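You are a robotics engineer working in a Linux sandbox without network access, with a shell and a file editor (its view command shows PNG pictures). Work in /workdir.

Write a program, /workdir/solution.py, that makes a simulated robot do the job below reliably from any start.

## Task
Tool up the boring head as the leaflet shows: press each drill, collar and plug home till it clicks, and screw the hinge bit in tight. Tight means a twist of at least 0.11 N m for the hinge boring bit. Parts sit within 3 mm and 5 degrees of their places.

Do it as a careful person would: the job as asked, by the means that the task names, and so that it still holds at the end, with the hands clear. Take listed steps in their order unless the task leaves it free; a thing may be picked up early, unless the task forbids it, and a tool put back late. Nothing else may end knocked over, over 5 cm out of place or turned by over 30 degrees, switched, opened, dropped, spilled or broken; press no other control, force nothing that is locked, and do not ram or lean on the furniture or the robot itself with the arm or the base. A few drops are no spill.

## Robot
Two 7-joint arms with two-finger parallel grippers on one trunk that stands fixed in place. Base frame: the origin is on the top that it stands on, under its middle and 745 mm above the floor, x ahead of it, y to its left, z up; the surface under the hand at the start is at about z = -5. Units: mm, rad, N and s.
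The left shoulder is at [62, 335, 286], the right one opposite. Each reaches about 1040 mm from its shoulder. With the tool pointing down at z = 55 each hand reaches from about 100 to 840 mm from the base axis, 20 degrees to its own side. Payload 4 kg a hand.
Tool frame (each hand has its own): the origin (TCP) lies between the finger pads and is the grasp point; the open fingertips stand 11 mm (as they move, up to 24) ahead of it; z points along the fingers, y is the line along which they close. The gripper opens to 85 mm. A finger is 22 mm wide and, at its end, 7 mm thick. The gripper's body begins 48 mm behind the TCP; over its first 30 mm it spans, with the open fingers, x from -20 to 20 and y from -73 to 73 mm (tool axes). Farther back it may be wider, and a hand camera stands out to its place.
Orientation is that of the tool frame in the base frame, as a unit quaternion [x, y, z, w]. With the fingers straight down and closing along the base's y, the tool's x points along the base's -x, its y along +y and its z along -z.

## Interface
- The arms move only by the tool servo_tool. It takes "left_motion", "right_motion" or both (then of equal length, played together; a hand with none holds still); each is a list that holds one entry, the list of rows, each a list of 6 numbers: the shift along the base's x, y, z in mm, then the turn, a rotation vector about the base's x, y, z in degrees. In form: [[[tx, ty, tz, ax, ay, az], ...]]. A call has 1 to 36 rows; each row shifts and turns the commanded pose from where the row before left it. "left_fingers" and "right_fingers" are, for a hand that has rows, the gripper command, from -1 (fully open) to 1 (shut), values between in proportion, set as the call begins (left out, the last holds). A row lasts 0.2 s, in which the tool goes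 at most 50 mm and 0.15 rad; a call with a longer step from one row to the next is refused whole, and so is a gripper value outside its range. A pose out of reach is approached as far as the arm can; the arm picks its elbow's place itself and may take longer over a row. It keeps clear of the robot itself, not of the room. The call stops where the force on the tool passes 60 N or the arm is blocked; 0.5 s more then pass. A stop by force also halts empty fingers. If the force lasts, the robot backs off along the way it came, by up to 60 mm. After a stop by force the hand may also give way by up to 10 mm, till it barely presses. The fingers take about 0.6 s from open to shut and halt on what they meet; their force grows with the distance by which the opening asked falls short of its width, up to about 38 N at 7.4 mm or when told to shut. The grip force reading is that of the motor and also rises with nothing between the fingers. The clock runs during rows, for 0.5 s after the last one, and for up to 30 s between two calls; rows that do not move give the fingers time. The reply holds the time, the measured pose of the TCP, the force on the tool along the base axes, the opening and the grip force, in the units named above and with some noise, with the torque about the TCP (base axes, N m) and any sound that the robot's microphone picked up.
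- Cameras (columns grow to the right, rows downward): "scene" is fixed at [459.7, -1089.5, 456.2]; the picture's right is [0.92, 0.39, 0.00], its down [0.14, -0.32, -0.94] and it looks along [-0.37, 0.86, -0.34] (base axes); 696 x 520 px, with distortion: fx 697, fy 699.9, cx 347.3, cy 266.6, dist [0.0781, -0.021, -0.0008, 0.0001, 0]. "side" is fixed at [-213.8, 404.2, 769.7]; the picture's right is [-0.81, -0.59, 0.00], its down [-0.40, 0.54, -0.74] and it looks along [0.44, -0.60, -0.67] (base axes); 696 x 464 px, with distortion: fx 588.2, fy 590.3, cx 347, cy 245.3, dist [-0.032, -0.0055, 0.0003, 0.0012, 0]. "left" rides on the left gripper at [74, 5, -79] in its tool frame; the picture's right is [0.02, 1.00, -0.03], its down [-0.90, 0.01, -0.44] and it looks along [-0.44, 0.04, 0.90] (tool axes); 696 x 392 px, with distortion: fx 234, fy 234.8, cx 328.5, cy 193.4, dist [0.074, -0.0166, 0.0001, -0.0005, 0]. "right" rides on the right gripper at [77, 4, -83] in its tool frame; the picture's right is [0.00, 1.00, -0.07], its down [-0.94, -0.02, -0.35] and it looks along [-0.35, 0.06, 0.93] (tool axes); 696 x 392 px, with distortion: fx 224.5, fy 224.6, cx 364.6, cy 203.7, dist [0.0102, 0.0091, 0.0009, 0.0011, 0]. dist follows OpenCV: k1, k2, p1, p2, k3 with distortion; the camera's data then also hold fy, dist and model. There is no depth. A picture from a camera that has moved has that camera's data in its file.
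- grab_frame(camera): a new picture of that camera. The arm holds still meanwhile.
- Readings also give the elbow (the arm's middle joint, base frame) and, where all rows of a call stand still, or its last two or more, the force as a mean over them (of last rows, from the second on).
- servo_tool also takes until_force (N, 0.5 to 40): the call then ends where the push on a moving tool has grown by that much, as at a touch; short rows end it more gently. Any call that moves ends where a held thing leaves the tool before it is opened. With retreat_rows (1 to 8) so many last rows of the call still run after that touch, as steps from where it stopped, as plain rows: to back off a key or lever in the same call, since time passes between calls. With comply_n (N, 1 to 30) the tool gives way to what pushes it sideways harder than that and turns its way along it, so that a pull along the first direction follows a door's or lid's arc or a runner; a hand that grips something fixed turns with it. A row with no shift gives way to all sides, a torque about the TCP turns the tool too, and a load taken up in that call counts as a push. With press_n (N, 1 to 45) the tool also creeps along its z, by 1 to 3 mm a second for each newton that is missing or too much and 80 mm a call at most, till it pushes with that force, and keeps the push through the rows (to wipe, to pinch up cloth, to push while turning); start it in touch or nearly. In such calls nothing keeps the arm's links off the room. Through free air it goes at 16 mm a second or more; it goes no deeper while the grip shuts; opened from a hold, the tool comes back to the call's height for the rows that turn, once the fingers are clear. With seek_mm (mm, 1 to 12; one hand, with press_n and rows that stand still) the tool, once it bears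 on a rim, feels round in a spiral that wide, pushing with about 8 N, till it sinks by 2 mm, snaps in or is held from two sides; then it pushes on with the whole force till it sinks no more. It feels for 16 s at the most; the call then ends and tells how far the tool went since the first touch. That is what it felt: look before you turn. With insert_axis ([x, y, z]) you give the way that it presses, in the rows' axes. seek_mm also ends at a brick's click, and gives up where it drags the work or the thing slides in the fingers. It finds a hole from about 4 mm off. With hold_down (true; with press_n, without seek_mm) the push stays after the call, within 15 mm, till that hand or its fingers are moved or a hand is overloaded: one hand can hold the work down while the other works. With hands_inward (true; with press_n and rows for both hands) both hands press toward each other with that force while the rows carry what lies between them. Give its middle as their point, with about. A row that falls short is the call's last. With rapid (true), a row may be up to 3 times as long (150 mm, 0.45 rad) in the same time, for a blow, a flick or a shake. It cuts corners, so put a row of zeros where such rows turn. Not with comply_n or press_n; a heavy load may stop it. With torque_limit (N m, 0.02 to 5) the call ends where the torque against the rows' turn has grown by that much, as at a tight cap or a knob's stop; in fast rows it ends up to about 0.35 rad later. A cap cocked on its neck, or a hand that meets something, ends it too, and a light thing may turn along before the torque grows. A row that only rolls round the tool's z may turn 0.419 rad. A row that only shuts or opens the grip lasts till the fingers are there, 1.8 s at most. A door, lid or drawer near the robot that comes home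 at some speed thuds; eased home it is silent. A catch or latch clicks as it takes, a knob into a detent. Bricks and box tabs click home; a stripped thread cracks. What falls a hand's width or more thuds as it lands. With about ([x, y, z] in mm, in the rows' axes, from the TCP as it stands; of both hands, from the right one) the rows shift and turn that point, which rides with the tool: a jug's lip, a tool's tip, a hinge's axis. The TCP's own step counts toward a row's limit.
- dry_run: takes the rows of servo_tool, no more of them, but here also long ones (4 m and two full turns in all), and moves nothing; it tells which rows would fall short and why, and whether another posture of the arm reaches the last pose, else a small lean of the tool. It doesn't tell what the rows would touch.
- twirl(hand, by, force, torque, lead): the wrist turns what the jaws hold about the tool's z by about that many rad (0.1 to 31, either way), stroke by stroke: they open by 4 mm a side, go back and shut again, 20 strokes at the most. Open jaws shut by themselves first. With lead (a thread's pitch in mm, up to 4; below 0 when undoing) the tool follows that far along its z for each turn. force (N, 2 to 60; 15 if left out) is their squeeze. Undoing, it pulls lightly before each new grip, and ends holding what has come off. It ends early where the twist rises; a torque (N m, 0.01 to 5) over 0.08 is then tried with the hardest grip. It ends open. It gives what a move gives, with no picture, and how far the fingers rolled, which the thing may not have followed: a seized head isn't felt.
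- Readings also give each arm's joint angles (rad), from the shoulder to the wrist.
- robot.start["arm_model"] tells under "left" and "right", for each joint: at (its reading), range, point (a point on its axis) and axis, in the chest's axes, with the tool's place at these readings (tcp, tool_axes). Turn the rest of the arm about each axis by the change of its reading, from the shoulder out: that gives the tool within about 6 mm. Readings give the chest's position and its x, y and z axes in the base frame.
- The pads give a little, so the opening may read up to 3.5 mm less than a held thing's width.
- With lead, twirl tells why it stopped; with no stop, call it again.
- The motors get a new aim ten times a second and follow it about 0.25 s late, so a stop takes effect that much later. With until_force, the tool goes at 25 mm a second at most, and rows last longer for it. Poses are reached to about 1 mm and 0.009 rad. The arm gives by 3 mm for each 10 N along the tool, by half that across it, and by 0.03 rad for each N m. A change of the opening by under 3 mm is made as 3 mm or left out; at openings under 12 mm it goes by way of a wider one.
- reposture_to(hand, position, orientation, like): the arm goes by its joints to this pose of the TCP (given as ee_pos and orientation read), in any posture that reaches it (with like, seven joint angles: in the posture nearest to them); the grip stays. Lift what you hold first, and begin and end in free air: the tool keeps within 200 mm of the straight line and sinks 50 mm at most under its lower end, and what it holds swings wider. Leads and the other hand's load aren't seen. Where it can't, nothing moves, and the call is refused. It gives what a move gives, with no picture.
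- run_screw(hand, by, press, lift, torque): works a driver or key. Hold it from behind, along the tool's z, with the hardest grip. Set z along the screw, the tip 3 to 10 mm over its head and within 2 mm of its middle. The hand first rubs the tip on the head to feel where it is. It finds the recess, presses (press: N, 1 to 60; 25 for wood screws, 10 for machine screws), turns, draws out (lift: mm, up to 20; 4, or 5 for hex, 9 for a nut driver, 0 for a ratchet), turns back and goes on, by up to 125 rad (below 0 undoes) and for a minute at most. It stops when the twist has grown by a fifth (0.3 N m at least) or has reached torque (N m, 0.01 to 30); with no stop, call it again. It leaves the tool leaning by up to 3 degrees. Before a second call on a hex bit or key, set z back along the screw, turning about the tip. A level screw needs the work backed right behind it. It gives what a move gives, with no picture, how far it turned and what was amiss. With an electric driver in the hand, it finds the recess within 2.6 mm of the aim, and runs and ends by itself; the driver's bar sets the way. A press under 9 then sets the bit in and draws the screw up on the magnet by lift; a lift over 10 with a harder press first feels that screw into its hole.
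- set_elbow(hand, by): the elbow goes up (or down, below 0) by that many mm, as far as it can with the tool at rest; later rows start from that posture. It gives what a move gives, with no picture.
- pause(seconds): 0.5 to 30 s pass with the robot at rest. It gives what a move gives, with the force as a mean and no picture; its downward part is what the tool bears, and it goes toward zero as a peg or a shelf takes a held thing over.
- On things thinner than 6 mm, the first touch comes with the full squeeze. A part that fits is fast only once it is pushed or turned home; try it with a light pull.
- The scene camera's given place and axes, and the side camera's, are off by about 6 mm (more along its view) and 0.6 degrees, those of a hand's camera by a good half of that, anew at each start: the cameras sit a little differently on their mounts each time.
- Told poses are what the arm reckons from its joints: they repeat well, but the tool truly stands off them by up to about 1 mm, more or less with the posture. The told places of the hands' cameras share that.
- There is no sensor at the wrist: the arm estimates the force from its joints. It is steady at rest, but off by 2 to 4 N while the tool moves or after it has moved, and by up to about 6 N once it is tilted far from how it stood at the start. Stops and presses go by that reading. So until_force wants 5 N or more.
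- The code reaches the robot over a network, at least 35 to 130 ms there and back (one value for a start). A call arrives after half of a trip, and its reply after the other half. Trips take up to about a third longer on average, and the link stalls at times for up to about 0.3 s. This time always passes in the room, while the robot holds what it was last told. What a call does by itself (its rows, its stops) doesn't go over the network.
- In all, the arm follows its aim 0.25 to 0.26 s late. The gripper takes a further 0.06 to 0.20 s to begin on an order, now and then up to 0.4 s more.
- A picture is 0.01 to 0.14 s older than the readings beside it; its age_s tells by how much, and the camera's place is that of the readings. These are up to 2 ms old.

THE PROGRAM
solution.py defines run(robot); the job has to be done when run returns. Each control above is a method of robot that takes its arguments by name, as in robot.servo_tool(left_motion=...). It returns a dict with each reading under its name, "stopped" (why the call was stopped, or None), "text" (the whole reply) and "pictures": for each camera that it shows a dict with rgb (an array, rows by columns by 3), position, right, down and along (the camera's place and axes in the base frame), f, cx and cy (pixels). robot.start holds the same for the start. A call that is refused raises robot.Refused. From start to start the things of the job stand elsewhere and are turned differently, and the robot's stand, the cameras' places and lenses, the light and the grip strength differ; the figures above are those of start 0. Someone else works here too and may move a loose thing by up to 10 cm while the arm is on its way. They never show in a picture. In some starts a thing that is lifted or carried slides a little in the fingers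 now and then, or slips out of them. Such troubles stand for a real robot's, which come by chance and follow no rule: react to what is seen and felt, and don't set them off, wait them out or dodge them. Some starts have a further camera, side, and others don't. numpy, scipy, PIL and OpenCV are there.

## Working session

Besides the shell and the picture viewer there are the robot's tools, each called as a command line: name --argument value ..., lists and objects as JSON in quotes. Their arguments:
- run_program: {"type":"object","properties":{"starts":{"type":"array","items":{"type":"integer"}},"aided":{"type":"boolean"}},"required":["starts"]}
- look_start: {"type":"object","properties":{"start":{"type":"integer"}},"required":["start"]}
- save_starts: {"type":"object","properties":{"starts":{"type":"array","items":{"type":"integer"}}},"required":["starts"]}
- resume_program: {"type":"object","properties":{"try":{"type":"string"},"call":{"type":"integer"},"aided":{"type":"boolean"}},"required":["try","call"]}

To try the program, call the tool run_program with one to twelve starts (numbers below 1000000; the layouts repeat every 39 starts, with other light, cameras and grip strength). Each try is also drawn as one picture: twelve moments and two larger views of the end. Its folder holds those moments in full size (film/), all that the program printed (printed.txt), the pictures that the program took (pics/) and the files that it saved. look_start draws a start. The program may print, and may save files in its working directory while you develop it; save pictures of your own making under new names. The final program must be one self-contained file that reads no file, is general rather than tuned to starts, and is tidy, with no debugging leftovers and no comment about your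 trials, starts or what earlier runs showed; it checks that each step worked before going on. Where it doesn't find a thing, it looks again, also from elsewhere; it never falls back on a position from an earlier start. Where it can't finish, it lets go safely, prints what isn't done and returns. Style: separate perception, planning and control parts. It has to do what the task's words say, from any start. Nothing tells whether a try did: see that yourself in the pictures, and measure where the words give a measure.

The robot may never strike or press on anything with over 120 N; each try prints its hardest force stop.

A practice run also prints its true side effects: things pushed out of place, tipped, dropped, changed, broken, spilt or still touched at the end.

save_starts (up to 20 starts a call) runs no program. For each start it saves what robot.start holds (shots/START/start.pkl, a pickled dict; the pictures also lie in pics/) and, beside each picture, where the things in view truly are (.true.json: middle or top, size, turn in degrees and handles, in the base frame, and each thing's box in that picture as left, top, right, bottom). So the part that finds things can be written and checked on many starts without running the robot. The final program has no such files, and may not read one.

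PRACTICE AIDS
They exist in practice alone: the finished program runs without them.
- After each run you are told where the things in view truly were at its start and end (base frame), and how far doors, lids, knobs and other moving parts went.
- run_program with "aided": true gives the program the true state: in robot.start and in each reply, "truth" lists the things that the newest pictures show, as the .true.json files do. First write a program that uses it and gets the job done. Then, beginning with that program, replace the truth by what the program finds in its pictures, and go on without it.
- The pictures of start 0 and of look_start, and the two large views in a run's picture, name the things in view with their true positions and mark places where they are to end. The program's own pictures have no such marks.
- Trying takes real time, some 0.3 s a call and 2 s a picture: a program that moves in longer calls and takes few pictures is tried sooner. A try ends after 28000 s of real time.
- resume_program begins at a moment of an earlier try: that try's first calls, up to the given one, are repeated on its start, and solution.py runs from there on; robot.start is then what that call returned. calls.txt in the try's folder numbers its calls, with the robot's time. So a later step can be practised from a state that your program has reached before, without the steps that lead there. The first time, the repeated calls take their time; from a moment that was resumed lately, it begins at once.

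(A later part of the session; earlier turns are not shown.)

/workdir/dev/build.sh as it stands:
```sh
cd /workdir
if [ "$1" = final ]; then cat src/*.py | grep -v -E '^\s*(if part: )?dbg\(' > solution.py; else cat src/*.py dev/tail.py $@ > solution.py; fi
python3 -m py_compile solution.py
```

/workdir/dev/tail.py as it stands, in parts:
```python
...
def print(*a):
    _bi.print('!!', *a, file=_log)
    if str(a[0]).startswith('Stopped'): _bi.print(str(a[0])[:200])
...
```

```bash
cd /workdir && sed -n 490,770p runs/040_start17/log.txt | grep -E "^(#|!!)" | cut -c1-150 | head -40; cat dev/x_wedge.py; ls runs/040_start17 runs/040_start17/film | head -40
```

```text
# DROP thin black drill [ 455.99 -218.97   -0.09]
!! dropped on purpose
# candidate thin black drill 0.18 [ 542.16 -386.8     8.24] [ 0.59 -0.71  0.38]
# missing ['thin black drill']
# candidate thin black drill 0.18 [ 377.25 -209.38    8.98] [ 0.51 -0.86  0.  ]
# candidate thin black drill 0.33 [ 328.04 -190.83  120.58] [ 0.11 -0.05  0.99]
# missing ['thin black drill']
# candidate thin black drill 0.18 [ 534.22 -158.4    11.41] [-0.83 -0.49 -0.25]
# candidate thin black drill 0.25 [110.19 202.63  60.71] [0.13 0.06 0.99]
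# candidate thin black drill 0.2 [  0.94 -60.07   3.38] [-0.89  0.46  0.  ]
# candidate thin black drill 0.18 [132.97 183.92   7.41] [-0.7   0.64  0.31]
# candidate thin black drill 0.18 [ 38.29  37.09 121.47] [-1.   -0.05  0.  ]
# candidate thin black drill 0.16 [ 215.9  -123.86    8.98] [ 0.46 -0.89  0.  ]
# missing ['thin black drill']
# candidate thin black drill 0.16 [ 215.9  -123.86    8.98] [ 0.46 -0.89  0.  ]
# candidate thin black drill 0.17 [ 282.91 -210.43    8.98] [ 0.63 -0.78  0.  ]
# candidate thin black drill 0.2 [219.06 -35.71 123.89] [-0.1  -0.01  1.  ]
# candidate thin black drill 0.18 [ 231.65 -144.24    8.98] [-0.65  0.76  0.  ]
# candidate thin black drill 0.2 [ 262.71 -182.      8.98] [-0.54  0.84  0.  ]
# missing ['thin black drill']
# missing ['thin black drill']
!! STEP FAILED thin black drill the thin black drill was not found
# MOVE thick orange drill right seat firm [ 0.  0. -1.] 3.7

# ---- practice: leave parts between the head and the leaflet and push them into corners, to exercise the shoves ----
_bring, _fit = Fitter.bring, Fitter.fit
_w = {'todo': False, 'k': -1, 'push': 0, 'rng': None}
def _bring2(self, arm, station, reach):
    if _w['todo']:
        _w['todo'] = False; rng = _w['rng']; b = self.bench; H = b.head
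        b.park(self.rig.other(arm)); space = b.space(arm)
        for _ in range(600):
            R = pointing_down(rng.uniform(0, 6.3), rng.uniform(-0.5, 0.5), rng.uniform(-0.4, 0.4))
            if abs((R @ arm.hold.part.axis)[2]) > (0.8 if self.name == 'collar' else 0.93): R = pointing_down(rng.uniform(0, 6.3), rng.choice([-0.9, 0.9]) if self.name == 'collar' else 0.45)
            low = (arm.hold.part.edge_points() @ R.T); low = low[low[:, 2].argmin()]
            spot = H.frame.world([rng.uniform(-150, 150), rng.uniform(65, 130), 0]); spot[2] = H.bench_z + 4
            pose = Pose(spot - low, R); hover = pose.shifted(50 * UP)
            if space.obstacles.clearance(np.array([pose.p, hover.p]), np.array([R, R]), hand_spheres(arm.hold.width + 20)).min() < 4 or space.hand_room([pose])[0] < 0.5 or space.hand_room([hover])[0] < 8: continue
            q, _ = space.posture_for([hover, pose], arm.joints)
            if q is None: continue
            b.go(arm, hover, q); arm.glide(pose, speed=25, until_force=8); arm.let_go(arm.hold.width + 20); arm.glide(hover)
            self.last_seen = spot; _w['push'] = 3
            dbg('DROP', self.name, spot)
            raise Setback('dropped on purpose')
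    return _bring(self, arm, station, reach)
_advance, _prospects = Fitter.advance, prospects
def _advance2(self, part, in_seat):
    global prospects
    if _w['push']:
        _w['push'] -= 1
        try: self.bench.route(part, self.seat, self.shunned)
        except Setback: _w['push'] = 0
        else:
            prospects = lambda *a: -_prospects(*a)
            dbg('WEDGING')
            try: self.shove(part)
            finally: prospects = _prospects; self.shoved = []
            return False
    return _advance(self, part, in_seat)
def _fit2(self):
    _w['k'] += 1; _w['push'] = 0
    if _w['rng'] is None: _w['rng'] = np.random.default_rng(int(abs(self.bench.head.frame.p[0]) * 1000))
    _w['todo'] = _w['k'] in (3, 4, 5, 8, 10, 11)
    try:
        _fit(self); dbg('STEP OK', self.name)
    except Setback as e:
        print('STEP FAILED', self.name, e)
        stuck = [p for p in self.bench.loose if p.name == self.name and not p.upright]
        for p in stuck: self.bench.loose.remove(p); self.bench.fitted.append(p)
        if not stuck: self.bench.fitted.append(Part(self.name, self.bench.shapes[self.name], np.array([0, 0, -500.]), UP))
        for arm in self.rig.arms.values():
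            if arm.hold: raise
Fitter.bring, Fitter.fit, Fitter.advance = _bring2, _fit2, _advance2
runs/040_start17:
calls.txt
film
film.png
log.txt
pics
printed.txt
solution.py
views.jsonl

runs/040_start17/film:
00_0s.png
01_83s.png
02_145s.png
03_328s.png
04_523s.png
05_885s.png
06_1096s.png
07_1518s.png
08_1883s.png
09_2581s.png
10_3023s.png
11_3364s.png
```

```bash
cd /workdir && cat src/i_fit.py
```

```text
class Fitter:
    """Carries out one of the leaflet's steps, a move at a time, and checks each. It remembers where
    the part was last seen, at which places a close look missed it, which tool poses it has aimed
    for in this attempt or has failed with, and how it has shoved the part."""
    ATTEMPTS, DEAD_ENDS = 24, 6
    THREAD_START, THREAD_LEAD, LEAST_WINDING = 5.7, 1.15 / (2 * np.pi), 12.0

    def __init__(self, bench, name, socket):
        self.bench, self.rig, self.name = bench, bench.rig, name
        self.seat = seat_for(name, bench.shapes[name], bench.head, socket)
        self.last_seen, self.doubted = None, []
        self.aimed, self.shunned, self.shoved = [], [], []
        self.wound, self.dead_ends = 0.0, 0

    def fit(self):
        """Brings a part to the seat, taking up the work again after setbacks. A part that is left
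        standing in the seat is by turns sent home there and taken out again."""
        self.rig.clicks = self.rig.pops = 0
        in_seat = False
        for _ in range(self.ATTEMPTS):
            part, self.aimed = self.choose(), []
            in_seat = not in_seat and self.is_in_seat(part)
            try:
                if self.advance(part, in_seat):
                    self.bench.fitted.append(self.seat.part)
                    return
            except Setback as setback:
                print(setback)
                self.shunned += self.aimed[-1:]
            for arm in self.rig.arms.values():
                self.empty_hand(arm)
            if self.dead_ends == self.DEAD_ENDS:
                break
        raise Setback(f"the {self.name} could not be fitted")

    def advance(self, part, in_seat):
        """Does the next thing that a part needs. Tells whether it is then home."""
        try:
            moves = self.bench.route(part, self.seat, self.shunned)
        except Setback as setback:
            print(setback)
            self.dead_ends += 1
            self.shunned = []
            self.shove(part)
            return False
        return self.finish(part, moves[-1]) if in_seat else self.carry(part, moves[0])

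    def is_in_seat(self, part):
        return part.upright and norm((part.p - self.seat.part.p)[:2]) < 4

    def standing(self):
        """The part as it would stand in the seat after what has been done to it so far."""
        if self.seat.kind == "thread":
            height = max(self.THREAD_START - self.THREAD_LEAD * self.wound, 0)
        else:
            height = 0.0 if self.rig.clicked else 2.0
        return replace(self.seat.part, p=self.seat.part.at(height))

    def choose(self):
        """The loose part to go on with; one that has got lost is looked for first."""
        bench, name, standing = self.bench, self.name, self.standing()
        if name in bench.missing():
            if self.last_seen is not None and norm((self.last_seen - standing.p)[:2]) < 30 and bench.confirm(standing, []):
                bench.loose.append(standing)
            elif self.last_seen is not None or not bench.loose_named(name):
                with bench.keeping_clear_of(standing):
                    bench.search(name, self.last_seen)
        self.last_seen = None
        if not bench.loose_named(name):
            raise Setback(f"the {name} was not found")
        part = min(bench.loose_named(name), key=lambda part: norm(part.p - standing.p) - 1000 * part.upright)
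        if self.is_in_seat(part):
            part.p, part.axis = standing.p, UP
        return part

    def forget(self, part):
        self.bench.loose.remove(part)
        self.last_seen = part.centre

    def shove(self, part):
        """Pushes a part that no hand can grip toward the open, with the shut fingertips."""
        self.forget(part)
        hand, reach, shove = self.bench.planner(part).shove(part, self.shoved)
        dbg('SHOVE', hand, 'roll' * shove.rolling, round(shove.z), shove.shift, reach.pose.R[:, 2], '->', part.carried_by(shove.motion).vector())
        self.shoved.append(shove)
        arm = self.rig.arms[hand]
        arm.set_opening(0)
        with self.bench.keeping_clear_of(part):
            self.bench.go(arm, reach.hover, reach.posture)
        if not arm.glide(reach.pose, speed=25, until_force=7) or norm(arm.pose.p - reach.pose.p) < 4:
            arm.sweep(shove.stroke, pressing=shove.rolling)
        arm.glide(arm.aim.shifted(reach.hover.p - reach.pose.p))

    def carry(self, part, move):
        """Makes the next move on a part's route. Tells whether the part is then home."""
        dbg('MOVE', part.name, move.hand, move.station.kind, move.hold.kind, move.hold.part.axis, round(move.cost, 1))
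        arm, station = self.rig.arms[move.hand], move.station
        self.grasp(arm, part, move.hold, move.take)
        self.lift(arm, move.take)
        if station.kind == "thread":
            self.start_thread(arm, move.put)
            return self.screw(arm, move.put)
        self.put(arm, station, move.put)
        if station.kind == "seat" and self.rig.clicked and self.bench.confirm(station.part, [arm.look()]):
            return True
        self.bench.loose.append(replace(station.part))
        return False

    def finish(self, part, move):
        """Grips a part anew where it stands in the seat, and sends it home. Tells whether it then is."""
        dbg('FINISH', part.name)
        arm, reach = self.rig.arms[move.hand], move.put
        self.grasp(arm, part, move.hold, replace(reach, pose=reach.pose.shifted(part.p - self.seat.part.p)))
        if self.seat.kind == "thread":
            arm.lower_to(-3, reach.pose, 8, 6)
            return self.screw(arm, reach)
        arm.press_home(reach.pose)
        arm.let_go(reach.opening)
        arm.glide(reach.hover)
        return self.rig.clicked or any(self.push_home(part) for part in self.maybe_unlatched())

    def maybe_unlatched(self):
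        """This step's part and, if one was heard to pop out, those pressed in earlier, the nearest first."""
        earlier = self.bench.fitted if self.rig.pops else []
        return sorted([self.seat.part] + earlier, key=lambda part: norm(part.p - self.seat.part.p))

    def approach(self, arm, reach):
        self.aimed.append(reach.pose)
        self.bench.go(arm, reach.hover, reach.posture)

    def sight(self, arm, part, reach):
        """Closes in on a part, and gives the pose for gripping it where the hand's camera finds it.
        A part that was missed from close by, and then found at the same place again, is taken on trust."""
        trusted = any(norm(part.centre - place) < 4 for place in self.doubted)
        views = []
        for pose in (reach.hover, reach.pose.shifted(25 * reach.way)):
            arm.glide(pose)
            views.append(arm.look())
            found = self.bench.find_again(views, part)
            if found and norm(found.centre - part.centre) < 4 and angle_between(found.axis, part.axis) < 0.2:
                continue
            if not trusted:
                self.doubted.append(part.centre)
                self.forget(part)
                self.bench.loose += [found] if found else []
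                arm.glide(reach.hover)
                raise Setback(f"the {part.name} is not where it was")
            found = part
        return reach.pose.turned(swing(part.axis, found.axis), part.centre).shifted(found.centre - part.centre)

    def grasp(self, arm, part, hold, reach):
        arm.set_opening(min(arm.opening, reach.opening))
        self.approach(arm, reach)
        arm.set_opening(reach.opening)
        pose = reach.pose if self.is_in_seat(part) else self.sight(arm, part, reach)
        self.forget(part)
        arm.glide(pose.shifted(22 * reach.way))
        touched = arm.glide(pose, speed=25, until_force=8)
        blocked = touched and norm(arm.pose.p - pose.p) > 2.5
        if touched:
            arm.glide(arm.aim.shifted((0.7 + fingertip_reach(hold.width) - fingertip_reach(reach.opening)) * reach.way))
        if blocked or not arm.grip(hold):
            if arm.opening < 2:
                self.bench.empty_grips.append(part.centre)
            self.back_off(arm, reach, "could not be gripped")

    def lift(self, arm, reach):
        if arm.glide(arm.aim.shifted(22 * reach.way), speed=25, until_force=40) and arm.holding:
            self.back_off(arm, reach, "is stuck")
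        arm.glide(reach.hover)
        self.check_hold(arm)

    def back_off(self, arm, reach, trouble):
        arm.let_go(reach.opening)
        arm.glide(reach.hover)
        raise Setback(f"the {self.name} {trouble}")

    def check_hold(self, arm):
        if not arm.holding:
            raise Setback(f"the {self.name} slipped in the fingers")

    def check_tilt(self, arm):
        """A part that has turned in the fingers would topple if it were stood on its shank."""
        held = find_in_hand(arm.look(), arm.hold.part)
        if held and angle_between(held.axis, arm.hold.part.axis) > 0.17:
            raise Setback(f"the {self.name} turned in the fingers")

    def bring(self, arm, station, reach):
        """Carries the held part to just above a station. Gives how deep it is to go in."""
        self.approach(arm, reach)
        self.check_hold(arm)
        if station.kind == "flat" and station.part.upright and station.part.shape.foot < 0:
            self.check_tilt(arm)
        self.last_seen = station.part.centre
        depth = station.depth - (reach.pose.world(arm.hold.part.p) - station.part.p)[2]
        arm.glide(reach.pose.shifted((depth + 8) * UP), speed=25, until_force=8)
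        return depth

    def put(self, arm, station, reach):
        """Leaves the held part at a station, pressed in if that is a seat, and draws the hand back."""
        seated, depth = reach.pose, self.bring(arm, station, reach)
        if station.kind == "flat":
            arm.lower_to(-8, seated, 6, 5)
            placed = arm.height_over(seated) < 8
        else:
            placed = arm.feed(seated, depth) and (station.kind == "hole" or arm.press_home(seated))
        if not placed:
            self.withdraw(arm, reach)
        if station.kind == "hole":
            arm.lower_to(0.5, seated, 15, 6)
        dbg('PUT', self.rig.clicked, arm.pose.p - seated.p)
        arm.let_go(reach.opening)
        arm.glide(arm.aim.shifted(reach.hover.p - seated.p))

    def withdraw(self, arm, reach):
        """Lifts a part that did not go in. If a collar is gone, the fingers may have the drill instead."""
        if self.name == "collar" and not arm.holding:
            arm.let_go(reach.opening)
        arm.glide(reach.hover, speed=40)
        raise Setback(f"the {self.name} did not go into its place")

    def start_thread(self, arm, reach):
        """Sets the held hinge bit onto the start of the thread."""
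        self.bring(arm, self.seat, reach)
        arm.lower_to(0, reach.pose, 8, 6)
        self.wound = 0.0
        dbg('touch', arm.height_over(reach.pose))
        if not arm.holding or abs(arm.height_over(reach.pose) - self.THREAD_START) > 2.3 + len(self.shunned) / 2:
            self.withdraw(arm, reach)

    def screw(self, arm, reach):
        """Winds the hinge bit in, stroke by stroke. Tells whether it came to bear well over the twist
        asked for; if it does so early, it has only jammed."""
        hold, start, before = arm.hold, arm.aim, self.wound
        stalls = 0
        for _ in range(int(45 / reach.sweep) + 4):
            if not arm.holding:
                break
            angle, twist = arm.stroke(self.seat.part.p, reach.sweep, reach.opening)
            self.wound += angle
            stalls = stalls + 1 if twist > arm.TIGHT else 0
            dbg('stroke', round(angle, 2), round(twist, 2), round(self.wound, 1))
            if stalls >= (1 if self.wound > self.LEAST_WINDING else 3):
                break
            arm.glide(start.shifted(-min(self.THREAD_LEAD * (self.wound - before), self.THREAD_START) * UP))
            arm.grip(hold)
        arm.let_go(reach.opening)
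        arm.glide(reach.hover)
        return stalls > 0 and self.wound > self.LEAST_WINDING

    def push_home(self, part):
        """Presses on a part in its seat with the fingertips. Tells whether it clicked."""
        planner = self.bench.planner(part)
        options = [(push.cost + reach.cost, arm, push, reach) for push in pushes_for(part) for arm in self.rig.arms.values()
                   for reach in [planner.reach(arm.hand, push, part, 0.0, 1.0)] if reach]
        if not options:
            return False
        _, arm, push, reach = min(options, key=lambda option: option[0])
        with self.bench.keeping_clear_of(part):
            self.approach(arm, reach)
        arm.set_opening(reach.opening)
        if not arm.lower_to(8, reach.pose, 25, 6):
            arm.set_opening(push.width)
            arm.press_home(reach.pose)
            dbg('PUSH', part.name, True, self.rig.clicked, arm.height_over(reach.pose))
            arm.glide(arm.aim.shifted(UP))
            arm.set_opening(reach.opening)
        arm.glide(reach.hover)
        return self.rig.clicked

    def empty_hand(self, arm):
        """Sets down what a hand still holds after a setback, so that it can be gripped anew."""
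        tried = []
        for _ in range(4):
            with tolerated():
                if arm.loaded:
                    self.set_down(arm, tried)
        with tolerated():
            if arm.loaded:
                self.go_over_free_spot(arm)
        if arm.hold:
            self.last_seen = arm.pose.p
        if arm.loaded:
            arm.unload(self.bench.head.bench_z)
        arm.hold = None

    def set_down(self, arm, tried):
        """Puts the held part, as it now sits in the fingers, at a station that has not been tried."""
        held = find_in_hand(arm.look(), arm.hold.part) or arm.hold.part
        arm.hold = replace(arm.hold, part=held, width=round(arm.opening + 1))
        holes, flats, beds = self.bench.stations(held.carried_by(arm.pose))
        planner = self.bench.planner(None)
        for station in ([] if tried else holes) + flats + beds:
            reach = all(norm(station.part.p - place) > 5 for place in tried) and planner.put(arm.hand, arm.hold, station, 1.0)
            if reach:
                tried.append(station.part.p)
                self.put(arm, station, reach)
                self.bench.loose.append(station.part)
                return

    def go_over_free_spot(self, arm):
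        _, flats, _ = self.bench.stations(arm.hold.part.carried_by(arm.pose))
        space = self.bench.space(arm, ahead=True)
        for station, yaw in product(flats[::-1], np.arange(8) * np.pi / 4):
            line = [Pose(station.part.at(station.part.shape.foot + height), pointing_down(yaw)) for height in (130, 75, 20)]
            posture, _ = space.posture_for(line, arm.joints)
            if posture is not None and space.hand_room(line[:1])[0] > 10:
                self.bench.go(arm, line[0], posture)
                return


def run(robot):
    bench = Bench(Rig(robot))
    steps = list(STEPS)
    try:
        bench.survey()
        while steps:
            Fitter(bench, *steps[0]).fit()
            steps.pop(0)
    except Setback as setback:
        print(f"Stopped: {setback}. Not done: " + ", ".join(f"{name} at socket {socket + 1}" for name, socket in steps))
    for arm in bench.rig.arms.values() if bench.head else ():
        with tolerated():
            bench.park(arm)
```

```bash
cd /workdir && sh dev/build.sh final && cmp solution.py runs/041_start57291/solution.py && echo same && rm -rf dev/keep/src_041 && cp -r src dev/keep/src_041 && cp solution.py dev/keep/final_041.py && cat dev/lib.py | head -70; ls runs/040_start17/pics | wc -l; head -c 600 runs/040_start17/views.jsonl
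```

```text
same
import pickle,re,time,sys,glob,json,os
sys.path.insert(0,'/workdir/dev')
from cam import load
exec(''.join(open(f).read() for f in sorted(glob.glob('/workdir/src/*.py'))))
np.set_printoptions(suppress=True,precision=2,linewidth=200)
def dbg(*a): pass
def load_views(d):
    M={'left':Camera(),'right':Camera()}
    fs=[f[:-4] for f in sorted(glob.glob(d+'/pics/*.png'),key=lambda f:int(os.path.basename(f).split('_')[0])) if not os.path.basename(f).startswith('000_')]
    vs=[]
    for f,l in zip(fs,open(d+'/views.jsonl')):
        m=json.loads(l);assert f.endswith(m['hand'])
        v=View(load(f),M[m['hand']],Pose(np.array(m['p']),Rotation.from_quat(m['q']).as_matrix()),m['open']);v.meta=m;v.hand=m['hand'];v.file=f;vs.append(v)
    return vs,M
def sheet(ims,cols,name='view/a.png',scale=1):
    ims=[cv2.resize(i,None,fx=scale,fy=scale,interpolation=cv2.INTER_AREA if scale<1 else cv2.INTER_CUBIC) for i in ims]
    ims+=[ims[0]*0]*(-len(ims)%cols)
    cv2.imwrite('/workdir/'+name,np.vstack([np.hstack(ims[i:i+cols]) for i in range(0,len(ims),cols)])[...,::-1])
def truths(vs):
    seen={}
    for v in vs:
        for t in v.meta['truth'] or []:
            if not any(t['name']==u['name'] and norm(np.subtract(t['centre'],u['centre']))<8 for u in seen.values()): seen[len(seen)]=t
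    return list(seen.values())
def session(d):
    """views, head (calibrated; cached)"""
    vs,M=load_views(d)
    f=d+'/cal.pkl'
    if not os.path.exists(f):
        H=next(h for h in (find_head(v,-5.) for v in vs) if h)
        H,e=calibrate(vs[:25],H); pickle.dump((H.vector(),{h:M[h].mount for h in M}),open(f,'wb'))
    x,m=pickle.load(open(f,'rb'))
    for h in M: M[h].mount=m[h]
    balance_colours(vs[:25],Head.from_vector(x))
    return vs,Head.from_vector(x)
def crop(v,p,half,n=160):
    """picture of a ball of radius half around p, resampled upright"""
    z=unit(p-v.pose.p);x=unit(np.cross(v.pose.R[:,1],z));y=np.cross(z,x)
    g=grid(np.linspace(-half,half,n),np.linspace(-half,half,n))
    return v.sample(p+g[...,:1]*x+g[...,1:2]*y).astype(np.uint8)
NAMES={'blanking plug':'plug','countersink collar':'collar','hinge boring bit':'hinge bit'}
def pshow(patch,part=None,n=130):
    inv=np.linalg.inv(np.float32([[1 / 3, 1.2, -0.9], [1 / 3, 0, 1.8], [1 / 3, -1.2, -0.9]]))
    im=np.exp(patch.tones@inv)-10; im=np.clip(im*min(3,110/np.median(im)),0,255)*(0.6+0.4*patch.clear[...,None])
    k=n/len(im);im=cv2.resize(im.astype(np.uint8),(n,n))
    if part:
        o,ax,an=patch.frames(part.shape,part.vector()[None]);L=(o+part.shape.points@ax)[0];w=part.shape.weights[int(round(an[0]/part.shape.ANGLES[1]))]
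        px=(L[:,:2]*patch.zoom/L[:,2:]+patch.n+0.5)*k-0.5
        for (x,y),ww in zip(px,w):
            if ww>0 and 0<=x<n-1 and 0<=y<n-1: im[int(round(y)),int(round(x))]=(255,255,0) if ww>1 else (255,0,255)
    return im
def wire(v,solids,im=None,col=(0,255,0),k=1):
    im=cv2.resize(np.clip(v.rgb*min(2.5,100/np.median(v.rgb)),0,255).astype(np.uint8),None,fx=k,fy=k) if im is None else im
    for s in solids:
        h=s.half;t=np.linspace(-1,1,40);L=[]
        if s.round:
            L=[np.stack([h[0]*np.cos(t*np.pi),h[0]*np.sin(t*np.pi),0*t+z*h[2]],1) for z in(-1,1)]
            d=unit(np.cross(s.pose.local(v.pose.p),UP));L+=[q*d*h[0]+t[:,None]*UP*h[2] for q in(-1,1)]
        else: L=[np.roll(np.stack([t,0*t+a,0*t+b],1),r,1)*h for r in range(3) for a in(-1,1) for b in(-1,1)]
        for l in L:
            w=s.pose.world(l);ok=v.sees(w,[s]) | v.sees(w+unit(v.pose.p-w),[s])
            for x,y in (v.project(w)[ok]+0.5)*k-0.5: im[int(round(y)),int(round(x))]=col
    return im
def cut(v,im,p,n,k=1):
    x,y=(v.project(np.array(p,float))*k).astype(int);im=np.pad(im,((n,n),(n,n),(0,0)));return im[y+n//2:y+n//2+n,x+n//2:x+n//2+n]
def topview(solids,c,half=110,n=260,z0=-10):
    g=grid(np.linspace(-half,half,n),np.linspace(half,-half,n))+[c[0],c[1],0];o=np.array([c[0],c[1],20000.]);d=np.full((n,n),np.inf)
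    for s in solids:
        if s.pose.p[2]<420: d=np.minimum(d,s.entry(o,g-o))
    z=np.nan_to_num(20000*(1-d),neginf=-20)
606
{"n": 9, "hand": "left", "p": [290.0, -170.2, 334.7], "q": [-0.1, 0.995, 0.0, 0.0], "open": 85.3, "truth": [{"name": "thin black drill", "centre": [480.0, -359.0, 41.0], "size": [15.0, 15.0, 76.0], "yaw": -54.0, "tilt": 0, "foot_top_z": [3.0, 79.0]}, {"name": "thin orange drill", "centre": [53.0, 134.0, 41.0], "size": [15.0, 15.0, 76.0], "yaw": -54.0, "tilt": 0, "foot_top_z": [3.0, 79.0]}, {"name": "thin black drill", "centre": [131.0, 128.0, 41.0], "size": [15.0, 15.0, 76.0], "yaw": -54.0, "tilt": 0, "foot_top_z": [3.0, 79.0]}, {"name": "thin orange drill", "centre": [101.0, 169.0, 41.0], "si
```

View /workdir/runs/041_start57291/film.png

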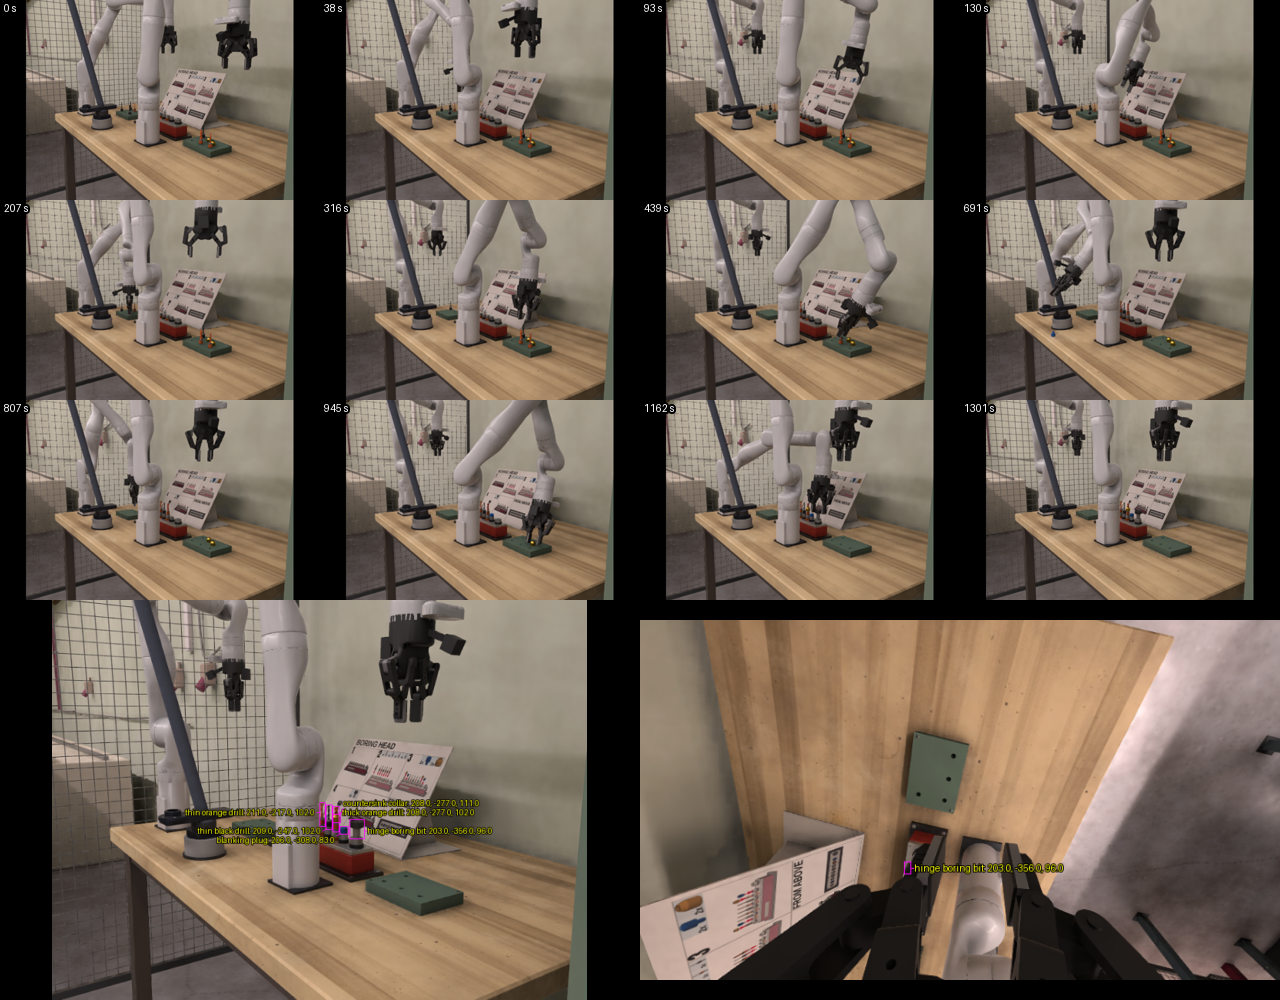

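```bash
cd /workdir && python3 -c "
import random,glob
used={int(d.split('start')[1]) for d in glob.glob('runs/*_start*') if d.split('start')[1].isdigit()}
r=random.SystemRandom()
s=[]
while len(s)<36:
    n=r.randrange(1000,1000000)
    if n not in used and n%39 not in [m%39 for m in s]: s.append(n)
print(s[:12]);print(s[12:24]);print(s[24:]);print([n%39 for n in s])"
```

```text
[261490, 593437, 906877, 156724, 989879, 93139, 614060, 673218, 228954, 537662, 460021, 800364]
[100181, 290912, 715561, 229551, 980635, 56802, 115902, 11405, 906615, 420014, 905576, 166093]
[596659, 960990, 237317, 602902, 543663, 218230, 446889, 246701, 300699, 333345, 367574, 689261]
[34, 13, 10, 22, 20, 7, 5, 0, 24, 8, 16, 6, 29, 11, 28, 36, 19, 18, 33, 17, 21, 23, 35, 31, 37, 30, 2, 1, 3, 25, 27, 26, 9, 12, 38, 14]
```

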